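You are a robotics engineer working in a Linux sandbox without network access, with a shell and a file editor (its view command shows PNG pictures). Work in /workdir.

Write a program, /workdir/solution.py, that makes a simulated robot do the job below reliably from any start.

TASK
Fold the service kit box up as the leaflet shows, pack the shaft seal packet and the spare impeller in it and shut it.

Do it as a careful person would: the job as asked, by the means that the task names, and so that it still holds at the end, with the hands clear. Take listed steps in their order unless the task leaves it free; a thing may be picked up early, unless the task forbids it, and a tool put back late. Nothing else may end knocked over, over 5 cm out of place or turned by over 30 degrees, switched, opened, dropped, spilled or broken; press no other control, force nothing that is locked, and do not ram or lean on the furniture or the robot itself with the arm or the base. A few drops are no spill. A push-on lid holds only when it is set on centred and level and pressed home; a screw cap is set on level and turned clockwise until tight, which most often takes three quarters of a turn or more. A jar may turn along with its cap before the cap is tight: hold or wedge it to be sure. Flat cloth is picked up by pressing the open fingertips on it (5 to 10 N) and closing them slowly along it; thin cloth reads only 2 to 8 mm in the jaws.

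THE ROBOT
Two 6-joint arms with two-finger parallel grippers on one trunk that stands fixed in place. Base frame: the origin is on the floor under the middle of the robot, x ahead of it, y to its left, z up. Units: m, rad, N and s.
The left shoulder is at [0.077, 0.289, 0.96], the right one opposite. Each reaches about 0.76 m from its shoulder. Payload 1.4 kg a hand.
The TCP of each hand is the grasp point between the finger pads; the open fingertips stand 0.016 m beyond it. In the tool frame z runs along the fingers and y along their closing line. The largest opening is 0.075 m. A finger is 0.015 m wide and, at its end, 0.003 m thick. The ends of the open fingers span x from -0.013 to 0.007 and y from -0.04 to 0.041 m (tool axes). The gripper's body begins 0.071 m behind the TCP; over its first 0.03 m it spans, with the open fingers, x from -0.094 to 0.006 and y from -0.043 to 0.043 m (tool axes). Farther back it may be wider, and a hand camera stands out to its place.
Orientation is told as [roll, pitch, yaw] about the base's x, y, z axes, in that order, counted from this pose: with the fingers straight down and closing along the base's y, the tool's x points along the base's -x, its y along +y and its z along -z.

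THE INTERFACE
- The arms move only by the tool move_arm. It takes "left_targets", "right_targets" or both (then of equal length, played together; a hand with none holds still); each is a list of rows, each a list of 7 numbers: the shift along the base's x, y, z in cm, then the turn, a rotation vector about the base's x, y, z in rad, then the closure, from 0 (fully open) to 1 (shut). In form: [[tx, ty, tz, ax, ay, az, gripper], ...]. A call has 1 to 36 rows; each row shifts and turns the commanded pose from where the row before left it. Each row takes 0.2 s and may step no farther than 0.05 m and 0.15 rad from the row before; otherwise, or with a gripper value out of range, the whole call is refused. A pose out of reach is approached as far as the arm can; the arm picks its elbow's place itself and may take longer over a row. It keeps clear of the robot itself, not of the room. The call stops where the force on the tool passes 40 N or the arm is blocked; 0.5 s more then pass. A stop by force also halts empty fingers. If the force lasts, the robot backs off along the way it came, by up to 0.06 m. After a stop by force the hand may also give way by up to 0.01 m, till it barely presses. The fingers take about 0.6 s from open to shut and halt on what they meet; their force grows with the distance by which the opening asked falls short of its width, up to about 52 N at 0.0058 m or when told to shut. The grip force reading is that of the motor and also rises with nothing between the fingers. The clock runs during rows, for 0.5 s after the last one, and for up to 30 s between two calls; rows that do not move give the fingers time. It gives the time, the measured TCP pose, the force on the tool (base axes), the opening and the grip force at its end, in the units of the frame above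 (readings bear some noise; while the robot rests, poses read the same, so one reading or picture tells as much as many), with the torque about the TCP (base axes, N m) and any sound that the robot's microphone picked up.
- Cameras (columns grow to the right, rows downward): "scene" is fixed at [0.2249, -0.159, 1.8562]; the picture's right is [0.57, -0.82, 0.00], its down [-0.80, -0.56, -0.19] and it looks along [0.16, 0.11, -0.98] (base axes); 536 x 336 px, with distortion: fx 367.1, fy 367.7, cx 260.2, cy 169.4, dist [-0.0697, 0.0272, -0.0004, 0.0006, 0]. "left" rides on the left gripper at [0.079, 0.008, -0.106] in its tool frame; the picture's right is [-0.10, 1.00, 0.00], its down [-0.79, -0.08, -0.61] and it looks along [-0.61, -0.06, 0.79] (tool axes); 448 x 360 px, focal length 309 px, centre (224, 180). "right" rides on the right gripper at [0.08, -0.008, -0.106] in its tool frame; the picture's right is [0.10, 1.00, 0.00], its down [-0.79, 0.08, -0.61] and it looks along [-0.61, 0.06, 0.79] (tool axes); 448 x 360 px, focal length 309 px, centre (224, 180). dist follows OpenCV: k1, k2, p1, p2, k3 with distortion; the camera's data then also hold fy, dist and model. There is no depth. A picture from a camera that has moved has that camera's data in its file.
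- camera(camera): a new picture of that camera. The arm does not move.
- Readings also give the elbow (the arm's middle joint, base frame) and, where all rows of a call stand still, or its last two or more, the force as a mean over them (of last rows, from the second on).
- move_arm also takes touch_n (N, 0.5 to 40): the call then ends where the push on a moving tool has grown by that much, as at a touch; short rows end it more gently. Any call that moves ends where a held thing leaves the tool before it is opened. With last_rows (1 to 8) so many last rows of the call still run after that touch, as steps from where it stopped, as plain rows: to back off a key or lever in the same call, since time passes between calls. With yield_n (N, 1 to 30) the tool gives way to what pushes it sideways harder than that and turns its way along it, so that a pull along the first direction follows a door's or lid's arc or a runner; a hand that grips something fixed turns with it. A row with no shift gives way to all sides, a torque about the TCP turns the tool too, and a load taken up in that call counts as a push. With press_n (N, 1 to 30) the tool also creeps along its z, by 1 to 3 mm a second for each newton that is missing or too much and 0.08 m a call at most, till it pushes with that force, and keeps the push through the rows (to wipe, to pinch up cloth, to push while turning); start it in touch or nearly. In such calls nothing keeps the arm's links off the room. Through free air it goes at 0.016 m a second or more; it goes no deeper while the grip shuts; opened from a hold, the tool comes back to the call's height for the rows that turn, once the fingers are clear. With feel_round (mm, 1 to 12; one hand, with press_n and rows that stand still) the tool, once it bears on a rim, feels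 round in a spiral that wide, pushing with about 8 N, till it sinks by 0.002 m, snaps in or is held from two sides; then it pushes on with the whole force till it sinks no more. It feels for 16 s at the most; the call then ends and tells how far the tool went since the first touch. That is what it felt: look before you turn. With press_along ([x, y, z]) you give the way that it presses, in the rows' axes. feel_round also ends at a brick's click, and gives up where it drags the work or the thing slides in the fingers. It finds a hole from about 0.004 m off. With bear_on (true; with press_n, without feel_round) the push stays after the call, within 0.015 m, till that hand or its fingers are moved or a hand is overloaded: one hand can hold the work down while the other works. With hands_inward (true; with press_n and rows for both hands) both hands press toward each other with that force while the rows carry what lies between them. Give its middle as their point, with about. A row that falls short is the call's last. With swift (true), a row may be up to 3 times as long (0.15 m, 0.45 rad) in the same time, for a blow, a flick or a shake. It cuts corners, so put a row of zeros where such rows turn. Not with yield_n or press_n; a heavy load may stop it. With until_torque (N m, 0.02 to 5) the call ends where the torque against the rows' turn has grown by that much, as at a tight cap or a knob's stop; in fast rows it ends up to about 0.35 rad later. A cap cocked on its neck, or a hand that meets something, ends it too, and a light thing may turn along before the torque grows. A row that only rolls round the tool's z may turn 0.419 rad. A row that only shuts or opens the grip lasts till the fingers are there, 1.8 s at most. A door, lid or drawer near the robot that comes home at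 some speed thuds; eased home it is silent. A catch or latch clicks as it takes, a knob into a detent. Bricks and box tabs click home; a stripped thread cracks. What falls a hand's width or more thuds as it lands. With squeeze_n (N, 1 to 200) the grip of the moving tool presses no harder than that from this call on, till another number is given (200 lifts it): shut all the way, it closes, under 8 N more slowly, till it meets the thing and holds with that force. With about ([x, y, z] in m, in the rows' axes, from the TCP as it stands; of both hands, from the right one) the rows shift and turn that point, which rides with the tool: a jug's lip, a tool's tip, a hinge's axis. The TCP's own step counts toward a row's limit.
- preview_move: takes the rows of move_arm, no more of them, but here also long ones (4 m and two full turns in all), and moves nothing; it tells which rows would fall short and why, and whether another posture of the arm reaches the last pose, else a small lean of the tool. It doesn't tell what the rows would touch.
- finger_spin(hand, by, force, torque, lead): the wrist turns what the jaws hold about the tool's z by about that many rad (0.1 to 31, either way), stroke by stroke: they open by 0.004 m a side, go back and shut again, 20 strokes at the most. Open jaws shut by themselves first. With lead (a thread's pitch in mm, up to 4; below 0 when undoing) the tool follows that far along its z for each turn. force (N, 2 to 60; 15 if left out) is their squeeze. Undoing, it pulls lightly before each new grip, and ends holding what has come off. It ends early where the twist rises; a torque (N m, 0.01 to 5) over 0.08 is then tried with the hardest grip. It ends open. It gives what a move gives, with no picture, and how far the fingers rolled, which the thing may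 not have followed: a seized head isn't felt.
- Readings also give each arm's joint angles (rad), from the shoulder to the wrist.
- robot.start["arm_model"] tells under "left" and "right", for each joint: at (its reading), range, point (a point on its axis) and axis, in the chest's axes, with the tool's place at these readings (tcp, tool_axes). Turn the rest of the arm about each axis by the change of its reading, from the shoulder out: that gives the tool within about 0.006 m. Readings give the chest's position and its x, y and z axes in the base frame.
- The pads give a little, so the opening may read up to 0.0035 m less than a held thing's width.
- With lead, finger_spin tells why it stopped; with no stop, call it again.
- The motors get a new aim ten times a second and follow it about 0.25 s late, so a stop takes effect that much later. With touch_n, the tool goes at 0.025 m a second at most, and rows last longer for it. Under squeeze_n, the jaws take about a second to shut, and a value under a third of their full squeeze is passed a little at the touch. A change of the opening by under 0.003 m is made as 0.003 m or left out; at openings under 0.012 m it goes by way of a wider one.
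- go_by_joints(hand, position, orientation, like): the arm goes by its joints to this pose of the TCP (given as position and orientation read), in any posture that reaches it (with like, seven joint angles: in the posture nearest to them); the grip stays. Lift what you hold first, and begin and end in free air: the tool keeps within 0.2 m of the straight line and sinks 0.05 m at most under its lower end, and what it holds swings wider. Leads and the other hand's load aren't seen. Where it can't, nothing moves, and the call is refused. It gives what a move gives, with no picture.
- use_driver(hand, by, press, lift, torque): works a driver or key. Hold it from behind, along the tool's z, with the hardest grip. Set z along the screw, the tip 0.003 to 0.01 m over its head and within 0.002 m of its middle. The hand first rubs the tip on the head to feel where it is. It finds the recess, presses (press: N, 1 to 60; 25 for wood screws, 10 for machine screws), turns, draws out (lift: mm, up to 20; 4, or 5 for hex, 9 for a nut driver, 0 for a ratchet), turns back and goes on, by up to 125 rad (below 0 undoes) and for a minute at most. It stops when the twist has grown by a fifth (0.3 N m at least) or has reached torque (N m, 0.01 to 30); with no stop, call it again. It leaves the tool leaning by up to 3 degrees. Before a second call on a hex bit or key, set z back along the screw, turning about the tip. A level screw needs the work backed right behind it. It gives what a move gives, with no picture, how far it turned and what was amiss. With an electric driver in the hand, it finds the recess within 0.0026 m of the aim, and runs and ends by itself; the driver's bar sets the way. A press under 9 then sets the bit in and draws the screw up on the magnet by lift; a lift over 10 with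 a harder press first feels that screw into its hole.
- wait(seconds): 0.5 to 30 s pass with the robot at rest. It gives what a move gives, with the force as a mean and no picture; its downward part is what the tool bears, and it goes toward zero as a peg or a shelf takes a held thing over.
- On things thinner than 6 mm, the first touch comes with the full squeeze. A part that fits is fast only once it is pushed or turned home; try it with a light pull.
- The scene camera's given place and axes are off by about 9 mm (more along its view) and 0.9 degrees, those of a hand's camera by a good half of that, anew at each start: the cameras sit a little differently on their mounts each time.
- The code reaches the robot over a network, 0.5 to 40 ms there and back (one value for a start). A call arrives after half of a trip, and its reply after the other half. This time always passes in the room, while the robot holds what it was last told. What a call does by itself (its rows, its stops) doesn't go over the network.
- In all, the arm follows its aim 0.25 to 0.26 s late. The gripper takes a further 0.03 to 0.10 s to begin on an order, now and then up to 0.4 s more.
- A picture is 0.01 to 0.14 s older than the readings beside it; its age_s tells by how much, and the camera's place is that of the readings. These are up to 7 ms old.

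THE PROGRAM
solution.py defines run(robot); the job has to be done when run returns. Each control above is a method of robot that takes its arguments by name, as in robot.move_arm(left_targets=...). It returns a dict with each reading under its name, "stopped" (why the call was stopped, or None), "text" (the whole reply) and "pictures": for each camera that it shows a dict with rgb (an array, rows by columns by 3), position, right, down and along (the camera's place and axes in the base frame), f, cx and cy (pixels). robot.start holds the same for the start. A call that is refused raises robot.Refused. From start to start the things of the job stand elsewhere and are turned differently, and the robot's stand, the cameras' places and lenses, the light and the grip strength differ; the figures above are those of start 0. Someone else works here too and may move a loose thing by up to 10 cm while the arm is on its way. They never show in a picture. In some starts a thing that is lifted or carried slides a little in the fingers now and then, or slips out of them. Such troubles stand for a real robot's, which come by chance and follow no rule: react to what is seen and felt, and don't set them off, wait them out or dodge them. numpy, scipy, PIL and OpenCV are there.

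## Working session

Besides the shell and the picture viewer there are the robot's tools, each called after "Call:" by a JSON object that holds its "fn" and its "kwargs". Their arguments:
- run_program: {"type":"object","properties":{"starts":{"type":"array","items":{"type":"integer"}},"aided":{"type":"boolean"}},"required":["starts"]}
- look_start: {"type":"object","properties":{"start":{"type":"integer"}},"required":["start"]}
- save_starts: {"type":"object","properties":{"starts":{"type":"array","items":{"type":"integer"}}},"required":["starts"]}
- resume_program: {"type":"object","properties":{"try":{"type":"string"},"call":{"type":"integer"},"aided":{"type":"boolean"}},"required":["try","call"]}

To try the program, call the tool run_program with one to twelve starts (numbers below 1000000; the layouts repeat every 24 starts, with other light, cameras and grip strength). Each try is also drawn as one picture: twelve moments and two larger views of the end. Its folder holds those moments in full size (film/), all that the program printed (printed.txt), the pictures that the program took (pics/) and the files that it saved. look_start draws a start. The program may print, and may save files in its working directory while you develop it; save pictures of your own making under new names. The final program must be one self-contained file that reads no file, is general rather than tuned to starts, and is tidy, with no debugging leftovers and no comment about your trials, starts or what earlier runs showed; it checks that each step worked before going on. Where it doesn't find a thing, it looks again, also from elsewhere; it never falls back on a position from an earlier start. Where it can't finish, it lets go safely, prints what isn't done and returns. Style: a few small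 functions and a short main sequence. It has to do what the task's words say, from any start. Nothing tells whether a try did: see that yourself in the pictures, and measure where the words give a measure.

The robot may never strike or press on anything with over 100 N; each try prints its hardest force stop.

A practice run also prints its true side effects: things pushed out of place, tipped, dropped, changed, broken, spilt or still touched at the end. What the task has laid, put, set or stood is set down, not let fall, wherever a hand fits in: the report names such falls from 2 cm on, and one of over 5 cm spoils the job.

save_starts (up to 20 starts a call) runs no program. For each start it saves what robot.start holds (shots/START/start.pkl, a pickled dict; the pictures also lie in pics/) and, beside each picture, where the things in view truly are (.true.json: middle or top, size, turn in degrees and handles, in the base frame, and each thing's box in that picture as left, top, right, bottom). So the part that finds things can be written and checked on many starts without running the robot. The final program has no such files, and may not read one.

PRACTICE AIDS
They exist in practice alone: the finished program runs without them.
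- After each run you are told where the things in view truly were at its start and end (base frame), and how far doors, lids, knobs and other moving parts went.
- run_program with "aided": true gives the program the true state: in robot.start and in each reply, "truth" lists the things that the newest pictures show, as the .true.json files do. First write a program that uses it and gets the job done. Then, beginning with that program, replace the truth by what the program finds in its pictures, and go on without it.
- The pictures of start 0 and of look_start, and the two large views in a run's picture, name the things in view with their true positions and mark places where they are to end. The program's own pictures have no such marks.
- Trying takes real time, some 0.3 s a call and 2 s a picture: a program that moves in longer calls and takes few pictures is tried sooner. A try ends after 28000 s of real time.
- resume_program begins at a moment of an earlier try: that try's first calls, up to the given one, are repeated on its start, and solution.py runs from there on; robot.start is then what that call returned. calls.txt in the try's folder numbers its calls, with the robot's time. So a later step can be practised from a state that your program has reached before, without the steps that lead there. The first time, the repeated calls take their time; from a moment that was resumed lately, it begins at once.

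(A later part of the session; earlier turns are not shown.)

```bash
cd /workdir; sed -n 1560,1690p solution.py
```

```text
    return 1 < rig.arms[name].opening < 4.5


def fold_ear(rig, m, n, holds):
    """Take an ear by its upper edge, swing it in past square and hold it till its crease has set."""
    wall, panel = "side" + "+-"[m < 0], ("front" if n < 0 else "back") + " ear" + "+-"[m < 0]

    def route(side, lean, early, count=5):
        # with the camera ahead, a leaning finger has to keep its back off the side wall
        stations, spot = [], vec(126, EAR + 37, CARD / 2) + max(lean, 0) * (side == 0) * vec(0.2, 0.35, 0)
        for k, angle in enumerate(np.linspace(rig.belief.angle(panel) + early, 148, count)):
            R, t = panel_frame(rig, panel, **{panel: angle, wall: min(rig.belief.angle(wall), 88)})
            toward = bearing(n * R[:, 1])
            stations.append(Station(R @ (spot * [m, n, 1]) + t, leaning(toward, lean) @ upright(toward + side),
                                    0 if k else 60, TIP, None, 0 * Z))
        return stations

    if rig.retries and review(rig, panel) > 85:
        return
    choices = [choice for choice in product((0, 180), range(-24, 25, 6), (8, 22)) if choice[0] or choice[1] <= 12]
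    name, choice = team_up(rig, choices, route, [(lean / 40) ** 2 + early / 200 for _, lean, early in choices], holds)
    first, *stations = route(*choice, 18)
    rig.to(name, first.place + 25 * Z, first.axes, width=66)
    rig.to(name, first.place)
    rig.play()
    if not nip(rig, name):
        raise Stuck("the " + panel + " was missed")
    for s in stations:
        rig.to(name, s.place, s.axes, 0.7 * Z)
    sweep(rig, {name: [stations[-1]._replace(force=0.7 * Z)] * 3}, 30)
    back_off(rig, name, stations[11:])
    inspect(rig, name, panel, set_after(148), 82)


FRONT_HOLDS = np.array([[x, y, CARD] for x in (-25, 0, 25) for y in (15, 30, 45, 55)])
# the angles of the front wall, its top and its inner wall; how far along that a finger pushes; how hard ahead and down
STAND_UP = [(22, 0, 0, 48, 0, 0), (28, 0, 0, 22, 0.2, 0), (36, 0, 0, 0, 1, 0), (48, 0, 0, -14, 2.2, -0.3),
            (62, 0, 0, -21, 3.4, 0), (77, 0, 0, -22, 4, 0.5), (90, 0, 0, -22, 4.2, 1)]
LAY_OVER = [(40, 10, 0, 38, 0, 0), (52, 10, 0, 32, 0, 0), (64, 12, 0, 28, 0.6, 0), (76, 15, 0, 26, 1.4, 0),
            (88, 20, 2, 26, 2.2, 0.5), (90, 32, 5, 26, 2.6, 2), (90, 46, 7, 26, 2.6, 3), (90, 60, 8, 26, 2.6, 4),
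            (90, 74, 9, 26, 2.6, 4)]
# the same, and how far the other finger stands off the upright wall
ROLL_IN = [(90, 78, 9, 26, 2.5, 3, 13), (90, 80, 9, 26, 4.5, 3, 6), (90, 82, 9, 26, 5.5, 3, 0),
           (90, 84, 9, 26, 5.5, 3, 0), (90, 88, 10, 26, 5, 4.5, 0), (90, 90, 14, 28, 4, 5.5, 0),
           (90, 90, 22, 30, 3, 6, 0), (90, 90, 32, 32, 2, 6, 0), (90, 90, 42, 35, 1, 5.5, 0),
           (90, 90, 50, 39, 0, 5, 0), (90, 90, 57, 43, 0, 4, 0), (90, 90, 62, 46, 0, 3, 0)]


def click_tabs(rig, name):
    """Pinch the rolled wall flat, wring the eased jaws down it till its tabs click, and press its top level."""
    arm = rig.arms[name]
    for squeeze in (15, 35, 45, 55):
        if arm.opening > 10:
            rig.jaws(name, 0)
            rig.stay(name, 5)
            rig.play(may_slip=True, squeeze_n=squeeze)
    if arm.opening > 10:
        raise Stuck("the inner wall does not go down")
    arm.point, arm.aim, flat = TIP, arm.joints, arm.opening
    wall, axes = rig.at(name)[0] * [1, 1, 0], rig.at(name)[1]

    def pinch(width):
        rig.to(name, force=0 * Z)
        rig.jaws(name, 13)
        rig.to(name, wall + 16 * Z, axes, force=2 * Z)
        rig.play(may_slip=True, squeeze_n=200)
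        rig.jaws(name, width)
        rig.stay(name, 4)
        rig.play(may_slip=True)

    for ease in (0.8, 1.1, 0.6, 0.8, 1.4, 0.4):
        if rig.clicks < 2:
            pinch(flat + ease)
            rig.to(name, force=-15 * Z)
            for twist in (7, -7, 7, 0):
                rig.to(name, R=turn(Y, twist) @ axes)
            rig.play(may_slip=True)
            pinch(flat - 1)
    rig.to(name, force=0 * Z)
    rig.jaws(name, 26)
    rig.play(may_slip=True, squeeze_n=30)
    rig.to(name, wall + 72 * Z)
    rig.jaws(name, 2)
    rig.to(name, wall + 57 * Z + Y, speed=25)
    rig.to(name, force=-16 * Z)
    rig.stay(name, 15)
    rig.play()
    if rig.clicks < 2:
        raise Stuck("the tabs did not click")


def on_inner_wall(rig, slide, side, lean, front, top, inner, radius, ahead, down, clear=np.inf):
    """The back of one finger on the inner wall, with the other finger before the front wall."""
    R, t = panel_frame(rig, "inner", front=front, top=top, inner=inner)
    place, normal = R @ vec(slide, -136.5 - radius, 0) + t, R[:, 2]
    axes = jaws_across(-Y, side, lean, np.interp(top + inner, (90, 140), (-20, 0)))
    opening = np.clip(place[1] + END + 6 + clear, 0, 60)
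    back = np.array([[0, 0, 0], [0, 3, 0], [0, 7.5, -13]]) * [1, np.sign(axes[1, 1]), 1] @ axes.T
    place = place - (back @ normal).max() * normal
    return Station(place, axes, opening, finger(Y, axes, opening), None, vec(0, ahead, -down))


def roll_front(rig, holds):
    """Push the front wall upright, roll its inner wall over the ears and squeeze the two till the tabs click."""
    def route(slide, side, lean, steps=(STAND_UP[0], STAND_UP[-1], LAY_OVER[4], ROLL_IN[4], ROLL_IN[-1])):
        return [on_inner_wall(rig, slide, side, lean, *step) for step in steps]

    choices = list(product((-15, 0, 15), (0, 180), range(-24, 25, 6)))
    cost = [(lean / 35) ** 2 + abs(slide) / 300 for slide, _, lean in choices]
    name, choice = team_up(rig, choices, route, cost, holds)
    rig.jaws(name, 60)
    rig.to(other(name), force=rig.arms[other(name)].force @ rig.axes - 2 * Y)
    sweep(rig, {name: route(*choice, STAND_UP)}, 12)
    back_off(rig, name, route(*choice, STAND_UP[1:]))
    sweep(rig, {name: route(*choice, LAY_OVER)}, 0, 0)
    sweep(rig, {name: route(*choice, ROLL_IN)}, 2)
    for panel in ("top", "inner"):
        rig.belief.expect(panel, 90, 20)
    rig.belief.expect("front", 90, 5)
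    click_tabs(rig, name)
    withdraw(rig, name, other(name))


# ---------------------------------------------------------------- the packet and the impeller

LEANS = np.arange(-10, 46, 5)
PACKED = {"packet": vec(32, 3, CARD), "impeller": vec(-44, 3, CARD)}
BERTH = {"packet": ((-12, -55), (77, 66)), "impeller": ((-77, -55), (77, 66))}
RADIUS = {"packet": 43, "impeller": 27}
# how far beyond its middle a fingertip goes down to draw an item: the impeller is too smooth unless its hub is hooked
HOOK = {"packet": 0, "impeller": 20}
```

```bash
cd /workdir; cat dev/sol_full.py | head -20; sed -n 205,245p runs/137_start2043/log.txt | cut -c1-260; echo; for f in runs/137_start204[3-7]/log.txt runs/137_start2040/log.txt; do echo $f; grep -n " == " $f | cut -c1-250 | tail -12; done
```

```text
import sys; sys.path.insert(0,'/workdir/dev')
from p6 import *
from devkit import *
def dbg(g,tag,h=''):
    if tag.startswith(SNAP): g.picture(h)
    if not tag.startswith(QUIET): show(g,tag,h[:1])
QUIET=("bear",)
SNAP=("none",)
Rig.debug=dbg
_look=Rig.look
def lk(g,h,*a,**k):
    o=g.belief.pose; s=_look(g,h,*a,**k); print('look',h,round(s,2),g.belief.pose-o); return s
Rig.look=lk
TAGS='surv room sm sp em ep front roll bp bm flap wm wp back pk pi shut'.split()
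def mk(tag,step):
    def f(g): attempt(g,*step[1:])
    f.__name__=tag; globals()[tag+'_']=f; return f
ALL=[mk(t,s) for t,s in zip(TAGS,STEPS)]
def run(robot): staged(robot,Rig,ALL)
import p5,p3
275 swept [  0.  -41.3  44.7] [ 0.7 -2.9  0.6] r:-1,-40,42 P1,0,-5 w42.4 g0 tp=97 in=14
276 swept [  0.  -41.8  38.8] [ 0.7 -2.8  0.6] r:-1,-43,39 P1,-0,-6 w42.4 g1 tp=98 in=18
277 swept [  0.  -42.7  32.2] [ 0.8 -2.5  0.3] r:-1,-46,34 P1,-1,-5 w39.5 g1 in=28
278 swept [  0.  -43.5  25.6] [ 0.8 -2.2  0.3] r:-0,-47,25 P1,-2,-5 w39.5 g1 in=41
279 swept [  0.  -45.   19.3] [ 0.7 -2.   0.8] r:1,-48,16 P0,-2,-2 w36.7 g1 in=51
280 swept [  0.  -46.8  14.6] [ 0.5 -1.8  1. ] r:2,-49,13 P0,-2,-1 w36.7 g1 in=53
281 swept [  0.  -46.8  14.6] [ 0.4 -1.6  1.2] r:2,-48,13 P-0,-2,-1 w36.7 g1
282 swept [  0.  -46.8  14.6] [ 0.2 -1.5  1.4] r:2,-48,13 P-0,-2,-1 w36.7 g0
283 held r:2,-48,13 P-0,-2,-1 w36.7 g1
284 pinched r:2,-49,13 P-0,-1,-1 w24.7 g10 tp=96 in=63
285 pinched r:1,-54,13 P0,-1,-2 w8.8 g32 tp=70 in=110
287 eased r:-1,-72,15 P-0,-0,2 w10.4 g7
   ! 288 ['stopped in row 9 (right hand): the held thing left the tool; the commanded pose is now the measured one']
289 slid r:-3,-72,0 P0,0,-11 w9.6 g2 tp=77 in=103
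291 eased r:5,-72,13 P-0,-0,1 w9.4 g11
   ! 293 ['heard: click, click']
293 eased r:5,-72,14 P0,0,1 w9.1 g22 tp=80 in=101
294 slid r:1,-71,-0 P0,0,-12 w10.7 g5 in=99
296 eased r:3,-72,12 P-0,-0,2 w9.4 g10 tp=81
298 topped r:3,-70,52 P1,0,-16 w2.3 g0
303 == roll box[417  67 741] 27 t0 be+=-20 s+=90 be-=-18 s-=90 fe+=90 fr=90 tp=81 fe-=90 in=98 | est[408.2  59.4 742.5  25.7] s-=90 s+=90 fe-=90 fe+=90 be-=-21 be+=-21 fr=90 tp=90 in=90
share 1.05 left (0, 12, 8) hold [-86.5  -9.6  26.5] [ 0.   6.4 -7.7] [-0.  -7.7 -6.4]
look right 0.92 [-0.8  3.2  0.7]
307 nipped r:-87,-8,25 P-0,-0,0 w2.3 g27
308 hold r:-87,-8,25 P-0,-0,0 w2.3 g28
look left 0.9 [ 0.8 -2.1 -0.8]
312 nipped l:96,114,42 P-0,-0,-0 w2.3 g23 be+=-12
313 swept [66.1 38.3 44.1] [0. 0. 0.] l:65,36,44 P0,0,0 w2.3 g23 be+=147
314 swept [66.1 38.3 44.1] [ 0.1  0.2 -0. ] l:65,36,44 P0,0,0 w2.3 g22
315 swept [66.1 38.3 44.1] [ 0.2  0.4 -0. ] l:65,36,44 P0,0,0 w2.3 g22
316 swept [66.1 38.3 44.1] [ 0.3  0.6 -0. ] l:65,36,44 P1,1,0 w2.3 g23
317 swept [66.1 38.3 44.1] [ 0.4  0.7 -0. ] l:65,36,44 P1,1,1 w2.3 g23
318 held l:65,37,44 P0,1,0 w2.3 g23
coarse 90.0 look left 0.98 [1.7 0.3 0.7]
measure back ear+ 89
325 == bp box[417  67 742] 27 t0 be+=88 s+=89 be-=-18 s-=90 fe+=90 fr=90 tp=81 fe-=90 in=98 | est[410.   60.8 742.5  26.3] s-=91 s+=88 fe-=90 fe+=90 be-=-19 be+=89 fr=90 tp=90 in=90
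share 1.66 right (180, 12, 8) hold [ 60. 235.   3.] [  0.   0. -10.] [-9.7  2.6  0. ]
look left 0.82 [-0.3 -0.2 -0. ]
328 hold l:60,237,1 P-0,-0,-19 w74.6 g0
look right 0.8 [-2.3  0.7 -0.6]
332 nipped r:-94,111,38 P-0,-0,-0 w2.3 g23 be-=-10

runs/137_start2043/log.txt
173:244 == front box[418  68 741] 27 t0 be+=-20 s+=88 be-=-18 s-=88 fe+=88 fr=45 tp=13 fe-=89 in=1 | est[410.8  60.1 742.2  26.7] s-=89 s+=89 fe-=93 fe+=94 be-=-20 be+=-21 fr=39 tp=22
225:303 == roll box[417  67 741] 27 t0 be+=-20 s+=90 be-=-18 s-=90 fe+=90 fr=90 tp=81 fe-=90 in=98 | est[408.2  59.4 742.5  25.7] s-=90 s+=90 fe-=90 fe+=90 be-=-21 be+=-21 fr=90 tp=90 in=90
240:325 == bp box[417  67 742] 27 t0 be+=88 s+=89 be-=-18 s-=90 fe+=90 fr=90 tp=81 fe-=90 in=98 | est[410.   60.8 742.5  26.3] s-=91 s+=88 fe-=90 fe+=90 be-=-19 be+=89 fr=90 tp=90 in=90
254:344 == bm box[416  67 742] 27 t0 be+=88 bk=-1 s+=89 be-=88 s-=89 fe+=90 fr=90 tp=81 fe-=90 in=98 | est[411.5  59.  742.6  25.8] s-=91 s+=89 fe-=90 fe+=90 be-=90 be+=87 fr=88 tp=90 in=90
287:379 == flap box[411  57 742] 23 t0 be+=88 s+=89 be-=88 s-=89 fe+=90 fr=90 fl=74 tp=81 fe-=90 in=98 | est[404.1  51.5 742.5  21.7] s-=91 s+=89 fe-=90 fe+=90 be-=90 be+=87 fr=88 tp=90 in=90 fl=75
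331:429 == wm box[496   5 742] 40 t0 be+=88 s+=89 be-=88 w-=91 s-=89 fe+=90 fr=90 fl=74 tp=81 fe-=90 in=98 | est[490.4  -3.2 741.8  40.2] s-=88 s+=89 fe-=90 fe+=90 be-=90 be+=87 fr=88 tp=90 in=90 fl=76 w-=106
359:461 == wp box[496   5 742] 40 t0 be+=87 s+=89 w+=97 be-=88 w-=91 s-=89 fe+=90 fr=90 fl=74 tp=81 fe-=90 in=98 | est[489.9  -2.  741.5  39.5] s-=88 s+=88 fe-=90 fe+=90 be-=90 be+=87 fr=86 tp=89 in=90 fl=73 w-=105 w+=90
360:462 == provoke_ box[496   5 742] 40 t0 be+=87 s+=89 w+=97 be-=88 w-=91 s-=89 fe+=90 fr=90 fl=74 tp=81 fe-=90 in=98 | est[489.9  -2.  741.5  39.5] s-=88 s+=88 fe-=90 fe+=90 be-=90 be+=87 fr=86 tp=89 in=90 fl=73 w-=105 w+=90
398:509 == back box[427  54 741] 9 t0 be+=88 bk=41 s+=89 w+=97 ld=0 be-=88 w-=90 s-=90 fe+=90 fr=90 fl=69 tp=81 fe-=90 in=98 | est[423.3  48.5 741.2   8.7] s-=88 s+=90 fe-=90 fe+=90 be-=90 be+=87 fr=88 tp=89 in=90 bk=39 ld=3 fl=74 w-=105 w+=98
425:538 == pk box[429  63 741] 10 t0 be+=87 bk=39 s+=89 w+=97 be-=88 w-=90 s-=90 fe+=90 fr=90 fl=69 tp=81 fe-=90 in=98 | est[424.1  52.8 741.4   8.9] s-=88 s+=90 fe-=90 fe+=90 be-=90 be+=88 fr=89 tp=88 in=90 bk=37 ld=3 fl=74 w-=105 w+=97
437:551 == pi box[429  64 741] 10 t0 be+=87 bk=39 s+=89 w+=97 be-=88 w-=90 s-=90 fe+=90 fr=90 fl=69 tp=81 fe-=90 in=98 | est[424.   55.2 741.4   8.8] s-=88 s+=91 fe-=90 fe+=90 be-=90 be+=88 fr=89 tp=87 in=90 bk=38 ld=3 fl=74 w-=105 w+=97
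526:604 == shut box[428  59 741] 11 t0 be+=90 bk=88 s+=90 w+=97 ld=92 be-=90 w-=90 s-=90 fe+=90 fr=90 fl=87 tp=81 fe-=90 in=98 | est[422.4  53.5 741.4   9.9] s-=88 s+=91 fe-=90 fe+=90 be-=90 be+=89 fr=88 tp=87 in=90 bk=88 ld=90 fl=90 w-=90 w+=90
runs/137_start2044/log.txt
161:231 == front box[410  47 741] 27 t0 be-=-24 be+=-27 s-=88 s+=90 fr=47 fe-=88 fe+=88 tp=5 in=1 | est[409.3  44.5 741.2  26.2] s-=88 s+=91 fe-=92 fe+=84 be-=-22 be+=-29 fr=35 tp=25
211:286 == roll box[411  45 741] 26 t0 be-=-24 be+=-27 s-=90 s+=90 fr=90 fe-=90 fe+=90 tp=80 in=99 | est[407.3  44.4 741.4  26.5] s-=90 s+=90 fe-=90 fe+=90 be-=-22 be+=-29 fr=90 tp=90 in=90
226:308 == bp box[411  48 742] 27 t0 be-=-24 be+=88 s-=91 s+=89 fr=90 fe-=90 fe+=90 tp=80 in=99 | est[410.   47.1 741.1  26.3] s-=90 s+=89 fe-=90 fe+=90 be-=-24 be+=89 fr=90 tp=90 in=90
240:327 == bm box[411  48 742] 27 t0 bk=-0 be-=88 be+=88 s-=89 s+=89 fr=90 fe-=90 fe+=90 tp=80 in=99 | est[411.7  45.3 741.4  25.9] s-=90 s+=92 fe-=90 fe+=90 be-=90 be+=90 fr=90 tp=90 in=90
301:395 == flap box[400  40 742] 22 t0 be-=87 be+=88 fl=69 s-=89 s+=89 fr=90 fe-=90 fe+=90 tp=80 in=99 | est[393.6  43.4 741.2  20.8] s-=90 s+=89 fe-=90 fe+=90 be-=90 be+=90 fr=90 tp=90 in=90 fl=72
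361:464 == wm box[498  -1 742] 38 t0 be-=87 w-=95 be+=87 fl=68 s-=89 s+=89 fr=90 fe-=90 fe+=90 tp=81 in=99 | est[495.4  -0.  741.3  37.7] s-=89 s+=90 fe-=90 fe+=90 be-=90 be+=89 fr=86 tp=91 in=90 fl=69 w-=95
389:496 == wp box[498  -1 742] 38 t0 be-=87 w-=95 be+=87 w+=95 fl=68 s-=89 s+=89 fr=90 fe-=90 fe+=90 tp=81 in=98 | est[495.6   0.4 741.3  38. ] s-=89 s+=87 fe-=90 fe+=90 be-=90 be+=89 fr=86 tp=91 in=90 fl=70 w-=95 w+=85
390:497 == provoke_ box[498  -1 742] 38 t0 be-=87 w-=95 be+=87 w+=95 fl=68 s-=89 s+=89 fr=90 fe-=90 fe+=90 tp=81 in=98 | est[495.6   0.4 741.3  38. ] s-=89 s+=87 fe-=90 fe+=90 be-=90 be+=89 fr=86 tp=91 in=90 fl=70 w-=95 w+=85
428:544 == back box[413  27 741] 11 t0 bk=41 ld=0 be-=88 w-=95 be+=88 w+=95 fl=64 s-=90 s+=89 fr=90 fe-=90 fe+=90 tp=81 in=98 | est[411.2  27.5 740.8  11.2] s-=89 s+=89 fe-=90 fe+=90 be-=90 be+=91 fr=88 tp=90 in=90 bk=41 ld=3 fl=69 w-=94 w+=96
440:557 == pk box[413  30 741] 12 t0 bk=40 be-=87 w-=95 be+=88 w+=95 fl=64 s-=90 s+=89 fr=90 fe-=90 fe+=90 tp=81 in=98 | est[410.1  28.8 740.9  11.6] s-=89 s+=90 fe-=90 fe+=90 be-=90 be+=92 fr=89 tp=90 in=90 bk=40 ld=4 fl=69 w-=94 w+=96
458:576 == pi box[413  31 741] 11 t0 bk=40 be-=87 w-=95 be+=88 w+=95 fl=64 s-=90 s+=89 fr=90 fe-=90 fe+=90 tp=81 in=98 | est[410.7  30.1 740.9  11.6] s-=89 s+=92 fe-=90 fe+=90 be-=90 be+=91 fr=89 tp=88 in=90 bk=40 ld=3 fl=69 w-=94 w+=95
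547:629 == shut box[414  29 741] 11 t0 bk=88 ld=93 be-=90 w-=95 be+=90 w+=94 fl=87 s-=90 s+=90 fr=90 fe-=90 fe+=90 tp=81 in=98 | est[410.9  27.7 741.1  10.8] s-=89 s+=93 fe-=90 fe+=90 be-=89 be+=91 fr=89 tp=89 in=90 bk=89 ld=90 fl=90 w-=90 w+=90
runs/137_start2045/log.txt
172:246 == front box[407  48 741] 26 t0 be+=-20 be-=-22 s-=88 s+=88 fe-=89 in=1 tp=1 fr=49 fe+=88 | est[405.2  49.5 742.2  26.4] s-=89 s+=90 fe-=94 fe+=91 be-=-23 be+=-20 fr=35 tp=25
221:298 == roll box[408  46 741] 26 t0 be+=-19 be-=-22 s-=89 s+=89 fe-=90 in=93 tp=86 fr=90 fe+=90 | est[402.1  50.1 742.3  26.3] s-=90 s+=90 fe-=90 fe+=90 be-=-23 be+=-20 fr=90 tp=90 in=90
236:320 == bp box[407  47 742] 27 t0 be+=88 be-=-22 s-=90 s+=89 fe-=90 in=93 tp=86 fr=90 fe+=90 | est[406.1  51.3 742.2  26.8] s-=90 s+=89 fe-=90 fe+=90 be-=-21 be+=89 fr=90 tp=90 in=90
250:339 == bm box[406  47 742] 26 t0 ld=1 be+=88 be-=88 s-=90 s+=89 fe-=90 in=93 tp=86 fr=90 fe+=90 | est[406.7  51.3 742.2  25.6] s-=90 s+=90 fe-=90 fe+=90 be-=90 be+=88 fr=88 tp=90 in=90
277:368 == flap box[405  45 742] 26 t0 fl=79 be+=87 be-=88 s-=90 s+=89 fe-=90 in=93 tp=86 fr=90 fe+=90 | est[403.1  51.  742.   25.4] s-=90 s+=90 fe-=90 fe+=90 be-=90 be+=88 fr=88 tp=90 in=90 fl=80
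318:416 == wm box[490  -7 742] 39 t0 fl=79 w-=87 be+=87 be-=88 s-=90 s+=89 fe-=90 in=93 tp=86 fr=90 fe+=90 | est[487.5  -3.2 741.8  39. ] s-=89 s+=92 fe-=90 fe+=90 be-=90 be+=88 fr=87 tp=90 in=90 fl=80 w-=90
346:448 == wp box[490  -7 742] 39 t0 fl=79 w+=99 w-=87 be+=87 be-=88 s-=90 s+=89 fe-=90 in=93 tp=86 fr=90 fe+=90 | est[487.9  -3.  741.7  39.3] s-=89 s+=92 fe-=90 fe+=90 be-=90 be+=88 fr=87 tp=90 in=90 fl=80 w-=87 w+=90
347:449 == provoke_ box[490  -7 742] 39 t0 fl=79 w+=99 w-=87 be+=87 be-=88 s-=90 s+=89 fe-=90 in=93 tp=86 fr=90 fe+=90 | est[487.9  -3.  741.7  39.3] s-=89 s+=92 fe-=90 fe+=90 be-=90 be+=88 fr=87 tp=90 in=90 fl=80 w-=87 w+=90
385:496 == back box[406  31 741] 11 t0 fl=71 ld=0 w+=99 w-=87 bk=41 be+=88 be-=88 s-=90 s+=89 fe-=90 in=93 tp=86 fr=90 fe+=90 | est[405.7  34.5 741.3  11.2] s-=90 s+=90 fe-=90 fe+=90 be-=90 be+=88 fr=86 tp=90 in=90 bk=40 ld=2 fl=80 w-=88 w+=101
404:517 == pk box[407  35 741] 11 t0 fl=71 w+=99 w-=87 bk=40 be+=87 be-=88 s-=90 s+=89 fe-=90 in=93 tp=86 fr=90 fe+=90 | est[404.1  35.5 741.3  11. ] s-=93 s+=90 fe-=90 fe+=90 be-=90 be+=89 fr=89 tp=89 in=90 bk=40 ld=2 fl=80 w-=89 w+=100
435:551 == pi box[407  35 741] 11 t0 fl=71 w+=99 w-=87 bk=40 be+=87 be-=88 s-=90 s+=89 fe-=90 in=93 tp=86 fr=90 fe+=90 | est[406.9  37.1 741.3  11.1] s-=92 s+=92 fe-=90 fe+=90 be-=90 be+=90 fr=89 tp=89 in=90 bk=41 ld=2 fl=80 w-=89 w+=100
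524:604 == shut box[407  34 741] 11 t0 fl=88 ld=92 w+=99 w-=88 bk=88 be+=90 be-=90 s-=90 s+=90 fe-=90 in=93 tp=86 fr=90 fe+=90 | est[406.5  39.2 741.4  10.8] s-=93 s+=92 fe-=90 fe+=90 be-=90 be+=90 fr=90 tp=89 in=90 bk=88 ld=90 fl=90 w-=90 w+=90
runs/137_start2046/log.txt
191:269 == front box[417  57 741] 26 t0 be+=-18 s+=88 be-=-22 s-=88 fe+=88 fr=49 tp=1 fe-=88 in=1 | est[411.4  55.5 743.   26. ] s-=87 s+=90 fe-=90 fe+=91 be-=-25 be+=-18 fr=35 tp=24
238:323 == roll box[419  56 741] 26 t0 be+=-18 s+=89 be-=-22 s-=90 fe+=90 fr=90 tp=82 fe-=90 in=97 | est[409.   55.3 743.2  25.9] s-=90 s+=90 fe-=90 fe+=90 be-=-25 be+=-18 fr=90 tp=90 in=90
253:345 == bp box[418  58 742] 26 t0 be+=88 s+=89 be-=-22 s-=91 fe+=90 fr=90 tp=82 fe-=90 in=97 | est[410.5  56.3 742.8  26.7] s-=91 s+=88 fe-=90 fe+=90 be-=-23 be+=86 fr=90 tp=90 in=90
267:364 == bm box[417  58 742] 26 t0 be+=88 bk=-1 ld=1 s+=89 be-=88 s-=89 fe+=90 fr=90 tp=82 fe-=90 in=97 | est[413.5  54.7 743.   25.7] s-=91 s+=92 fe-=90 fe+=90 be-=90 be+=88 fr=91 tp=90 in=90
293:393 == flap box[417  57 742] 26 t0 be+=88 s+=89 be-=88 s-=89 fe+=90 fr=90 tp=82 fe-=90 in=97 fl=79 | est[407.8  57.9 742.9  25.7] s-=91 s+=90 fe-=90 fe+=90 be-=90 be+=88 fr=91 tp=90 in=90 fl=82
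338:447 == wm box[503   9 742] 38 t0 be+=88 s+=89 be-=88 w-=95 s-=89 fe+=90 fr=90 tp=82 fe-=90 in=97 fl=79 | est[495.9   9.1 742.9  38. ] s-=88 s+=90 fe-=90 fe+=90 be-=90 be+=88 fr=87 tp=90 in=90 fl=80 w-=87
364:477 == wp box[502   9 742] 38 t0 be+=88 w+=100 s+=89 be-=88 w-=95 s-=89 fe+=90 fr=90 tp=82 fe-=90 in=97 fl=79 | est[494.1   9.2 742.9  38.5] s-=88 s+=87 fe-=90 fe+=90 be-=90 be+=88 fr=87 tp=90 in=90 fl=81 w-=87 w+=110
365:478 == provoke_ box[502   9 742] 38 t0 be+=88 w+=100 s+=89 be-=88 w-=95 s-=89 fe+=90 fr=90 tp=82 fe-=90 in=97 fl=79 | est[494.1   9.2 742.9  38.5] s-=88 s+=87 fe-=90 fe+=90 be-=90 be+=88 fr=87 tp=90 in=90 fl=81 w-=87 w+=110
403:525 == back box[423  44 741] 8 t0 be+=88 bk=41 w+=100 ld=0 s+=89 be-=88 w-=95 s-=89 fe+=90 fr=90 tp=82 fe-=90 in=97 fl=71 | est[416.6  41.4 743.2   8.2] s-=90 s+=89 fe-=90 fe+=90 be-=93 be+=88 fr=86 tp=90 in=90 bk=39 ld=2 fl=82 w-=87 w+=105
425:549 == pk box[423  49 741] 9 t0 be+=88 bk=39 w+=100 s+=89 be-=88 w-=95 s-=89 fe+=90 fr=90 tp=82 fe-=90 in=97 fl=71 | est[413.9  45.5 743.1   8.6] s-=90 s+=88 fe-=90 fe+=90 be-=93 be+=88 fr=91 tp=90 in=90 bk=40 ld=3 fl=82 w-=87 w+=101
450:577 == pi box[424  51 741] 9 t0 be+=88 bk=38 w+=100 s+=89 be-=88 w-=95 s-=89 fe+=90 fr=90 tp=82 fe-=90 in=97 fl=71 | est[416.3  49.9 743.2   8.7] s-=89 s+=93 fe-=90 fe+=90 be-=93 be+=88 fr=90 tp=88 in=90 bk=37 ld=3 fl=82 w-=87 w+=101
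539:630 == shut box[424  50 741] 9 t0 be+=90 bk=88 w+=99 ld=92 s+=90 be-=90 w-=95 s-=90 fe+=90 fr=90 tp=82 fe-=90 in=97 fl=87 | est[416.5  48.  743.3   8.4] s-=90 s+=93 fe-=90 fe+=90 be-=93 be+=88 fr=89 tp=89 in=90 bk=89 ld=90 fl=90 w-=90 w+=90
runs/137_start2047/log.txt
171:244 == front box[381  -3 741] 14 t0 be-=-22 s-=88 be+=-23 s+=89 fe-=88 fr=48 tp=8 in=1 fe+=88 | est[376.2 -10.4 744.2  13.3] s-=89 s+=91 fe-=90 fe+=94 be-=-22 be+=-26 fr=39 tp=22
228:311 == roll box[413  67 741] 28 t0 be-=-22 s-=90 be+=-23 s+=90 fe-=90 fr=90 tp=92 in=87 fe+=90 | est[413.8  64.5 743.9  27.6] s-=90 s+=90 fe-=90 fe+=90 be-=-22 be+=-26 fr=90 tp=90 in=90
243:333 == bp box[414  69 742] 29 t0 be-=-22 s-=91 be+=86 s+=89 fe-=90 fr=90 tp=92 in=87 fe+=90 | est[413.8  62.5 744.   28.2] s-=89 s+=89 fe-=90 fe+=90 be-=-21 be+=84 fr=90 tp=90 in=90
266:364 == bm box[479  52 742] 28 t0 be-=88 bk=-1 s-=90 be+=86 s+=89 fe-=90 fr=90 tp=92 in=87 fe+=90 | est[478.4  43.1 743.9  27.4] s-=88 s+=91 fe-=90 fe+=90 be-=90 be+=87 fr=90 tp=90 in=90
294:395 == flap box[478  49 742] 27 t0 be-=88 bk=-0 s-=90 fl=77 be+=86 s+=89 fe-=90 fr=90 tp=92 in=87 fe+=90 | est[474.1  44.6 743.7  26.1] s-=88 s+=91 fe-=90 fe+=90 be-=90 be+=86 fr=90 tp=90 in=90 fl=79
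339:449 == wm box[560 -13 742] 34 t0 be-=88 w-=91 s-=90 fl=77 be+=86 s+=89 fe-=90 fr=90 tp=92 in=87 fe+=90 | est[555.4 -18.5 743.3  33.3] s-=92 s+=94 fe-=90 fe+=90 be-=89 be+=87 fr=92 tp=90 in=90 fl=77 w-=90
376:493 == wp box[493  -1 742] 39 t0 be-=87 w-=91 s-=90 fl=77 w+=99 be+=86 s+=89 fe-=90 fr=90 tp=92 in=88 fe+=90 | est[488.5  -7.5 743.2  37.9] s-=89 s+=94 fe-=90 fe+=90 be-=89 be+=87 fr=90 tp=90 in=90 fl=77 w-=92 w+=90
377:494 == provoke_ box[493  -1 742] 39 t0 be-=87 w-=91 s-=90 fl=77 w+=99 be+=86 s+=89 fe-=90 fr=90 tp=92 in=88 fe+=90 | est[488.5  -7.5 743.2  37.9] s-=89 s+=94 fe-=90 fe+=90 be-=89 be+=87 fr=90 tp=90 in=90 fl=77 w-=92 w+=90
415:541 == back box[421  52 741] 10 t0 be-=88 w-=91 bk=41 ld=0 s-=90 fl=72 w+=99 be+=86 s+=89 fe-=90 fr=90 tp=92 in=88 fe+=90 | est[419.6  46.4 743.2   9.1] s-=91 s+=90 fe-=90 fe+=90 be-=89 be+=87 fr=87 tp=90 in=90 bk=40 ld=2 fl=78 w-=94 w+=100
427:554 == pk box[421  54 741] 10 t0 be-=88 w-=91 bk=40 s-=90 fl=72 w+=99 be+=86 s+=89 fe-=90 fr=90 tp=92 in=88 fe+=90 | est[417.4  47.2 743.3   9.2] s-=91 s+=90 fe-=90 fe+=90 be-=89 be+=87 fr=90 tp=89 in=90 bk=39 ld=3 fl=78 w-=94 w+=100
439:567 == pi box[421  55 741] 10 t0 be-=88 w-=91 bk=40 s-=90 fl=72 w+=99 be+=86 s+=89 fe-=90 fr=90 tp=92 in=88 fe+=90 | est[417.   48.6 743.2   9.1] s-=91 s+=92 fe-=90 fe+=90 be-=89 be+=86 fr=91 tp=89 in=90 bk=41 ld=3 fl=78 w-=94 w+=100
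528:620 == shut box[421  55 741] 10 t0 be-=90 w-=91 bk=88 ld=92 s-=90 fl=88 w+=98 be+=90 s+=90 fe-=90 fr=90 tp=91 in=88 fe+=90 | est[417.2  49.3 743.5   8.9] s-=91 s+=93 fe-=90 fe+=90 be-=89 be+=86 fr=90 tp=89 in=90 bk=89 ld=89 fl=90 w-=90 w+=90
runs/137_start2040/log.txt
158:231 == front box[413  55 741] 25 t0 s-=88 fr=47 s+=88 be-=-25 tp=12 be+=-20 fe-=88 fe+=88 in=1 | est[410.3  58.3 741.8  26.2] s-=89 s+=90 fe-=92 fe+=97 be-=-22 be+=-21 fr=40 tp=24
206:282 == roll box[414  53 741] 25 t0 s-=90 fr=90 s+=89 be-=-25 tp=89 be+=-20 fe-=90 fe+=90 in=90 | est[406.6  57.6 742.   25.1] s-=90 s+=90 fe-=90 fe+=90 be-=-22 be+=-21 fr=90 tp=90 in=90
221:304 == bp box[411  53 742] 24 t0 s-=91 fr=90 s+=89 be-=-25 tp=89 be+=87 fe-=90 fe+=90 in=90 | est[410.1  60.  742.   25.9] s-=92 s+=89 fe-=90 fe+=90 be-=-24 be+=89 fr=90 tp=90 in=90
235:323 == bm box[411  53 742] 24 t0 s-=89 fr=90 s+=89 be-=88 tp=89 be+=87 fe-=90 fe+=90 in=90 ld=1 | est[411.4  58.3 742.1  24.7] s-=90 s+=90 fe-=90 fe+=90 be-=90 be+=88 fr=87 tp=90 in=90
261:352 == flap box[410  52 742] 24 t0 s-=89 fr=90 s+=89 be-=88 tp=89 be+=87 fe-=90 fe+=90 in=90 fl=79 | est[409.   60.4 741.9  25. ] s-=90 s+=90 fe-=90 fe+=90 be-=90 be+=87 fr=88 tp=90 in=90 fl=79
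296:395 == wm box[488 -10 742] 38 t0 s-=89 fr=90 s+=89 be-=88 tp=89 be+=87 fe-=90 fe+=90 in=90 w-=92 fl=79 | est[488.2  -1.2 741.5  38.9] s-=88 s+=90 fe-=90 fe+=90 be-=90 be+=88 fr=88 tp=90 in=90 fl=80 w-=90
324:427 == wp box[488 -11 742] 38 t0 s-=89 fr=90 s+=89 be-=88 tp=89 be+=87 fe-=90 fe+=90 in=90 w-=92 w+=99 fl=79 | est[487.3  -1.5 741.4  39. ] s-=88 s+=90 fe-=90 fe+=90 be-=90 be+=88 fr=88 tp=90 in=90 fl=79 w-=91 w+=90
325:428 == provoke_ box[488 -11 742] 38 t0 s-=89 fr=90 s+=89 be-=88 tp=89 be+=87 fe-=90 fe+=90 in=90 w-=92 w+=99 fl=79 | est[487.3  -1.5 741.4  39. ] s-=88 s+=90 fe-=90 fe+=90 be-=90 be+=88 fr=88 tp=90 in=90 fl=79 w-=91 w+=90
363:475 == back box[412  33 741] 10 t0 bk=41 s-=90 fr=90 s+=89 be-=88 tp=89 be+=87 fe-=90 fe+=90 in=90 ld=0 w-=91 w+=99 fl=71 | est[412.9  38.8 740.9  12. ] s-=89 s+=89 fe-=90 fe+=90 be-=90 be+=87 fr=88 tp=91 in=90 bk=38 ld=4 fl=79 w-=92 w+=101
375:488 == pk box[413  32 741] 11 t0 bk=41 s-=90 fr=90 s+=89 be-=88 tp=89 be+=87 fe-=90 fe+=90 in=90 w-=91 w+=99 fl=71 | est[411.6  37.1 740.9  12. ] s-=90 s+=92 fe-=90 fe+=90 be-=90 be+=88 fr=88 tp=90 in=90 bk=39 ld=4 fl=79 w-=92 w+=100
387:501 == pi box[413  33 741] 10 t0 bk=40 s-=90 fr=90 s+=89 be-=88 tp=89 be+=87 fe-=90 fe+=90 in=90 w-=91 w+=99 fl=71 | est[411.1  38.5 740.9  12.1] s-=88 s+=92 fe-=90 fe+=90 be-=90 be+=88 fr=90 tp=89 in=90 bk=39 ld=4 fl=79 w-=92 w+=100
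476:554 == shut box[414  31 741] 10 t0 bk=88 s-=90 fr=90 s+=90 be-=90 tp=89 be+=90 fe-=90 fe+=90 in=90 ld=92 w-=91 w+=99 fl=88 | est[412.2  37.5 741.1  11.5] s-=89 s+=92 fe-=90 fe+=90 be-=90 be+=88 fr=89 tp=89 in=90 bk=89 ld=90 fl=90 w-=90 w+=90
```

```bash
cd /workdir; cmp solution.py dev/final_138.py && echo same; sed -n 1,32p solution.py; echo ...; grep -n -E "print\(|open\(|debug|truth|pickle|imwrite|\.save|import " solution.py; echo; grep -n -i -E "#.*(trial|run |runs|start [0-9]|earlier|tried|used to|was )" solution.py; echo; tail -95 solution.py
```

```text
same
"""Fold the service kit box, pack the seal packet and the impeller in it, and shut it.

Lengths are in mm, angles in degrees (joint angles in rad), forces in N. The box frame has its origin on the
table under the middle of the base, X toward a side wall, Y toward the lid and Z up.
"""
import re
from collections import namedtuple
from contextlib import suppress
from itertools import product

import cv2
import numpy as np
from scipy.ndimage import gaussian_filter, map_coordinates
from scipy.spatial.distance import cdist
from scipy.spatial.transform import Rotation

DEG = np.pi / 180
X, Y, Z = np.eye(3)
HANDS = ("left", "right")
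TABLE = 740.0


class Stuck(Exception):
    """A step cannot be completed."""


# ---------------------------------------------------------------- geometry

def vec(*v):
    return np.array(v, float)


...
6:import re
7:from collections import namedtuple
8:from contextlib import suppress
9:from itertools import product
11:import cv2
12:import numpy as np
13:from scipy.ndimage import gaussian_filter, map_coordinates
14:from scipy.spatial.distance import cdist
15:from scipy.spatial.transform import Rotation
2465:            print(f"Not done, as {trouble}: " + "; ".join(title for title, *_ in STEPS[k:]))


def turn_ear(rig, m, n):
    panel = ("front" if n < 0 else "back") + " ear" + "+-"[m < 0]
    holds = grips(rig) if (m, n) == (1, 1) else pins(rig, np.r_[BASE_PLACES[::2], LID_PLACES], {panel: 141})
    fold_ear(rig, m, n, holds)


def fold_front(rig):
    fold_flap(rig, "front", pins(rig, FRONT_HOLDS), 92, 22)


def fold_inner(rig):
    if rig.clicks < 2:
        if rig.retries:
            fold_front(rig)
        roll_front(rig, pins(rig, FRONT_HOLDS))
    rig.belief.loosen(3, 1)
    for panel in np.array(NAMES)[ROLLED > 0]:
        rig.belief.expect(panel, 90, 1.5)


def fold_lid_flap(rig):
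    fold_flap(rig, "flap", lid_pins(rig, LID_PLACES, {"flap": 135}), 135, 66)


def raise_back(rig):
    def stands():
        return review(rig, "back", "lid") > np.interp(rig.belief.angle("lid"), (30, 60), (30, 19))

    if rig.retries and stands():
        return
    if rig.belief.angle("lid") > 25:
        push_bent_lid(rig)
    else:
        push_back_up(rig, lift_lid(rig))
    if not stands():
        raise Stuck("the back wall does not stay up")


STEPS = [
    ("find the blank and the items", None, survey),
    ("make room on the table", None, make_room),
    ("fold the left side wall up", "sides", fold_side, "side-"),
    ("fold the right side wall up", "sides", fold_side, "side+"),
    ("turn the left front ear in", "ear-", turn_ear, -1, -1),
    ("turn the right front ear in", "ear+", turn_ear, 1, -1),
    ("fold the front wall up", "front", fold_front),
    ("roll the inner wall in till its tabs click", "front", fold_inner),
    ("turn the right back ear in", "back ear+", turn_ear, 1, 1),
    ("turn the left back ear in", "flap", turn_ear, -1, 1),
    ("fold the lid's flap", "flap", fold_lid_flap),
    ("fold the lid's left wing", "wing-", fold_wing, "wing-"),
    ("fold the lid's right wing", "wing+", fold_wing, "wing+"),
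    ("fold the back wall up", "back", raise_back),
    ("pack the seal packet", "lid", pack, "packet"),
    ("pack the impeller", "lid", pack, "impeller"),
    ("shut the lid", "lid", shut_lid),
]


def let_go(rig):
    """Stop whatever was going on and take both hands away, the higher one first unless the other is in its way."""
    for name, arm in rig.arms.items():
        arm.rewind(arm.done)
        rig.to(name, force=0 * Z)
    for name in 2 * sorted(HANDS, key=lambda name: -rig.at(name)[0][2]):
        with suppress(Stuck):
            withdraw(rig, name)


def attempt(rig, bay, step, *arguments):
    """Do a step; after a setback let go, look at the box again and try in another way."""
    for rig.retries in range(10):
        try:
            rig.jolts = 0
            if rig.retries:
                let_go(rig)
            if rig.retries and rig.table is not None:
                find_box_again(rig)
            if bay:
                bring_box(rig, bay)
            return step(rig, *arguments)
        except Stuck as trouble:
            setback = trouble
    raise setback


def run(robot):
    rig = Rig(robot)
    for k, (_, *step) in enumerate(STEPS):
        try:
            attempt(rig, *step)
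        except Stuck as trouble:
            let_go(rig)
            print(f"Not done, as {trouble}: " + "; ".join(title for title, *_ in STEPS[k:]))
            return
```

Call:
{"fn": "run_program", "kwargs": {"starts": [731905,84210,562337,918442,305118,47761,660029,129876,873051,219994,450608,999983]}}

```text
start 731905: the program ran to its end; ended at 1196 s after 581 calls; force stops 0; side effects: none; picture: runs/140_start731905/film.png
truly, at the start (base frame, m): service kit box middle [0.421, 0.169, 0.741], turned 25.0 degrees; shaft seal packet middle [0.524, -0.183, 0.749], turned -166.0 degrees; service kit box inside top [0.42, 0.171, 0.743], turned 25.0 degrees; spare impeller middle [0.451, -0.123, 0.748], turned 144.0 degrees; service kit box back wall middle [0.377, 0.263, 0.741], turned to -0.0 degrees (shut 90.0, open 0.0); service kit box left back ear middle [0.275, 0.214, 0.741], turned to 0.0 degrees (shut 90.0, open 0.0); service kit box left side middle [0.319, 0.121, 0.741], turned to -0.0 degrees (shut 90.0, open 0.0); service kit box lid middle [0.335, 0.351, 0.741], turned to 0.0 degrees (shut 90.0, open 0.0); service kit box right back ear middle [0.479, 0.311, 0.741], turned to 0.0 degrees (shut 90.0, open 0.0); service kit box left lid wing middle [0.241, 0.31, 0.741], turned to 0.0 degrees (shut 90.0, open 0.0); service kit box right side middle [0.523, 0.218, 0.741], turned to -0.0 degrees (shut 90.0, open 0.0); service kit box front wall middle [0.465, 0.076, 0.741], turned to -0.0 degrees (shut 90.0, open 0.0); service kit box right lid wing middle [0.426, 0.398, 0.741], turned to 0.0 degrees (shut 90.0, open 0.0); service kit box left front ear middle [0.363, 0.028, 0.741], turned to -0.0 degrees (shut 90.0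, open 0.0); service kit box wall top middle [0.478, 0.049, 0.741], turned to -0.0 degrees (shut 90.0, open 0.0); service kit box lid flap middle [0.295, 0.436, 0.741], turned to 0.0 degrees (shut 90.0, open 0.0)
truly, at the end (base frame, m): service kit box middle [0.427, 0.039, 0.741], turned 7.0 degrees; shaft seal packet middle [0.451, 0.044, 0.752], turned -172.0 degrees; service kit box inside top [0.427, 0.041, 0.743], turned 7.0 degrees; spare impeller middle [0.384, 0.032, 0.751], turned 128.0 degrees; service kit box wall top middle [0.436, -0.034, 0.795], turned to 86.2 degrees (shut 90.0, open 0.0); service kit box front wall middle [0.437, -0.037, 0.768], turned to 89.5 degrees (shut 90.0, open 0.0); service kit box inner wall middle [0.436, -0.03, 0.769], turned to 93.0 degrees (shut 90.0, open 0.0); service kit box lid flap middle [0.435, -0.026, 0.774], turned to 87.9 degrees (shut 90.0, open 0.0); service kit box left back ear middle [0.361, 0.105, 0.768], turned to 89.5 degrees (shut 90.0, open 0.0); leaflet middle [0.614, 0.429, 0.873], turned -37.0 degrees; service kit box back wall middle [0.417, 0.116, 0.768], turned to 87.6 degrees (shut 90.0, open 0.0); service kit box right front ear middle [0.493, -0.027, 0.768], turned to 89.6 degrees (shut 90.0, open 0.0); service kit box left side middle [0.341, 0.028, 0.768], turned to 90.1 degrees (shut 90.0, open 0.0); service kit box right back ear middle [0.475, 0.119, 0.768], turned to 89.5 degrees (shut 90.0, open 0.0); service kit box lid middle [0.426, 0.046, 0.795], turned to 91.8 degrees (shut 90.0, open 0.0)
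truly, parts that move: service kit box back wall turns from 90 (shut) to 0 (open) degrees: -0 at the start, -1.7 to 90.5 on the way, 87.6 at the end; service kit box left back ear turns from 90 (shut) to 0 (open) degrees: 0 at the start, -38.9 to 148.4 on the way, 89.5 at the end; service kit box left side turns from 90 (shut) to 0 (open) degrees: -0 at the start, -0 to 149.4 on the way, 90.1 at the end; service kit box lid turns from 90 (shut) to 0 (open) degrees: 0 at the start, -0.6 to 92.2 on the way, 91.8 at the end; service kit box right back ear turns from 90 (shut) to 0 (open) degrees: 0 at the start, -68.6 to 147.3 on the way, 89.5 at the end; service kit box left lid wing turns from 90 (shut) to 0 (open) degrees: 0 at the start, 0 to 172 on the way, 98.8 at the end; service kit box right side turns from 90 (shut) to 0 (open) degrees: -0 at the start, -0 to 158.1 on the way, 89.5 at the end; service kit box front wall turns from 90 (shut) to 0 (open) degrees: -0 at the start, -0 to 90.5 on the way, 89.5 at the end

start 84210: the program ran to its end; ended at 1199 s after 583 calls; force stops 0; side effects: none; picture: runs/140_start84210/film.png
truly, at the start (base frame, m): service kit box middle [0.305, 0.233, 0.741], turned 27.0 degrees; shaft seal packet middle [0.545, 0.174, 0.749], turned -173.0 degrees; service kit box inside top [0.304, 0.234, 0.743], turned 27.0 degrees; spare impeller middle [0.567, -0.144, 0.748], turned 110.0 degrees; service kit box back wall middle [0.257, 0.324, 0.741], turned to -0.0 degrees (shut 90.0, open 0.0); service kit box left back ear middle [0.157, 0.272, 0.741], turned to 0.0 degrees (shut 90.0, open 0.0); service kit box left side middle [0.204, 0.18, 0.741], turned to -0.0 degrees (shut 90.0, open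 0.0); service kit box right back ear middle [0.358, 0.376, 0.741], turned to 0.0 degrees (shut 90.0, open 0.0); service kit box right side middle [0.405, 0.285, 0.741], turned to -0.0 degrees (shut 90.0, open 0.0); service kit box lid middle [0.212, 0.411, 0.741], turned to 0.0 degrees (shut 90.0, open 0.0); service kit box front wall middle [0.352, 0.141, 0.741], turned to -0.0 degrees (shut 90.0, open 0.0); service kit box left lid wing middle [0.12, 0.367, 0.741], turned to 0.0 degrees (shut 90.0, open 0.0); service kit box right lid wing middle [0.301, 0.461, 0.741], turned to 0.0 degrees (shut 90.0, open 0.0); service kit box wall top middle [0.366, 0.114, 0.741], turned to -0.0 degrees (shut 90.0, open 0.0); service kit box left front ear middle [0.252, 0.09, 0.741], turned to -0.0 degrees (shut 90.0, open 0.0); service kit box right front ear middle [0.452, 0.194, 0.741], turned to -0.0 degrees (shut 90.0, open 0.0)
truly, at the end (base frame, m): service kit box middle [0.396, 0.019, 0.741], turned 9.0 degrees; shaft seal packet middle [0.425, 0.022, 0.752], turned -170.0 degrees; service kit box inside top [0.396, 0.021, 0.743], turned 9.0 degrees; spare impeller middle [0.353, 0.01, 0.751], turned 110.0 degrees; leaflet middle [0.445, 0.536, 0.873], turned -51.0 degrees; service kit box wall top middle [0.407, -0.054, 0.795], turned to 87.0 degrees (shut 90.0, open 0.0); service kit box front wall middle [0.408, -0.057, 0.768], turned to 89.5 degrees (shut 90.0, open 0.0); service kit box inner wall middle [0.407, -0.05, 0.769], turned to 92.3 degrees (shut 90.0, open 0.0); service kit box lid flap middle [0.406, -0.045, 0.766], turned to 85.2 degrees (shut 90.0, open 0.0); service kit box right front ear middle [0.464, -0.045, 0.768], turned to 89.6 degrees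 (shut 90.0, open 0.0); service kit box left side middle [0.311, 0.006, 0.768], turned to 89.7 degrees (shut 90.0, open 0.0); service kit box left back ear middle [0.328, 0.083, 0.768], turned to 89.5 degrees (shut 90.0, open 0.0); service kit box back wall middle [0.384, 0.096, 0.768], turned to 87.8 degrees (shut 90.0, open 0.0); service kit box lid middle [0.395, 0.026, 0.791], turned to 94.6 degrees (shut 90.0, open 0.0); service kit box right back ear middle [0.442, 0.1, 0.768], turned to 89.5 degrees (shut 90.0, open 0.0); service kit box right lid wing middle [0.476, 0.036, 0.771], turned to 92.5 degrees (shut 90.0, open 0.0)
truly, parts that move: service kit box back wall turns from 90 (shut) to 0 (open) degrees: -0 at the start, -2.2 to 90.5 on the way, 87.8 at the end; service kit box left back ear turns from 90 (shut) to 0 (open) degrees: 0 at the start, -46.9 to 148.2 on the way, 89.5 at the end; service kit box left side turns from 90 (shut) to 0 (open) degrees: -0 at the start, -0 to 151.5 on the way, 89.7 at the end; service kit box right back ear turns from 90 (shut) to 0 (open) degrees: 0 at the start, -61.4 to 147 on the way, 89.5 at the end; service kit box right side turns from 90 (shut) to 0 (open) degrees: -0 at the start, -0 to 155.8 on the way, 89.7 at the end; service kit box lid turns from 90 (shut) to 0 (open) degrees: 0 at the start, -0.5 to 94.6 on the way, 94.6 at the end; service kit box front wall turns from 90 (shut) to 0 (open) degrees: -0 at the start, -0 to 90.5 on the way, 89.5 at the end; service kit box left lid wing turns from 90 (shut) to 0 (open) degrees: 0 at the start, 0 to 170.7 on the way, 97.9 at the end

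start 562337: the program ran to its end; ended at 1144 s after 556 calls; force stops 0; side effects: none; picture: runs/140_start562337/film.png
truly, at the start (base frame, m): service kit box middle [0.378, 0.138, 0.741], turned 26.0 degrees; shaft seal packet middle [0.525, -0.039, 0.749], turned 15.0 degrees; service kit box inside top [0.377, 0.14, 0.743], turned 26.0 degrees; spare impeller middle [0.582, -0.122, 0.748], turned -133.0 degrees; service kit box back wall middle [0.333, 0.231, 0.741], turned to -0.0 degrees (shut 90.0, open 0.0); service kit box left side middle [0.275, 0.089, 0.741], turned to -0.0 degrees (shut 90.0, open 0.0); service kit box left back ear middle [0.231, 0.182, 0.741], turned to 0.0 degrees (shut 90.0, open 0.0); service kit box right side middle [0.48, 0.187, 0.741], turned to -0.0 degrees (shut 90.0, open 0.0); service kit box left front ear middle [0.32, -0.003, 0.741], turned to -0.0 degrees (shut 90.0, open 0.0); service kit box right back ear middle [0.435, 0.279, 0.741], turned to 0.0 degrees (shut 90.0, open 0.0); service kit box front wall middle [0.422, 0.045, 0.741], turned to -0.0 degrees (shut 90.0, open 0.0); service kit box lid middle [0.291, 0.32, 0.741], turned to 0.0 degrees (shut 90.0, open 0.0); service kit box wall top middle [0.435, 0.018, 0.741], turned to -0.0 degrees (shut 90.0, open 0.0); service kit box inner wall middle [0.448, -0.009, 0.741], turned to -0.0 degrees (shut 90.0, open 0.0); service kit box right front ear middle [0.524, 0.094, 0.741], turned to -0.0 degrees (shut 90.0, open 0.0); service kit box left lid wing middle [0.197, 0.278, 0.741], turned to 0.0 degrees (shut 90.0, open 0.0)
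truly, at the end (base frame, m): service kit box middle [0.428, 0.051, 0.741], turned 9.0 degrees; shaft seal packet middle [0.46, 0.057, 0.752], turned 10.0 degrees; service kit box inside top [0.428, 0.052, 0.743], turned 9.0 degrees; spare impeller middle [0.386, 0.045, 0.751], turned -147.0 degrees; service kit box wall top middle [0.439, -0.022, 0.795], turned to 84.5 degrees (shut 90.0, open 0.0); service kit box front wall middle [0.44, -0.025, 0.768], turned to 89.5 degrees (shut 90.0, open 0.0); service kit box inner wall middle [0.439, -0.018, 0.769], turned to 94.7 degrees (shut 90.0, open 0.0); service kit box lid flap middle [0.438, -0.014, 0.773], turned to 87.5 degrees (shut 90.0, open 0.0); service kit box left back ear middle [0.361, 0.115, 0.768], turned to 89.5 degrees (shut 90.0, open 0.0); service kit box left side middle [0.343, 0.037, 0.768], turned to 89.7 degrees (shut 90.0, open 0.0); service kit box right front ear middle [0.496, -0.013, 0.768], turned to 89.6 degrees (shut 90.0, open 0.0); service kit box right back ear middle [0.474, 0.132, 0.768], turned to 89.5 degrees (shut 90.0, open 0.0); service kit box lid middle [0.427, 0.058, 0.795], turned to 92.2 degrees (shut 90.0, open 0.0)
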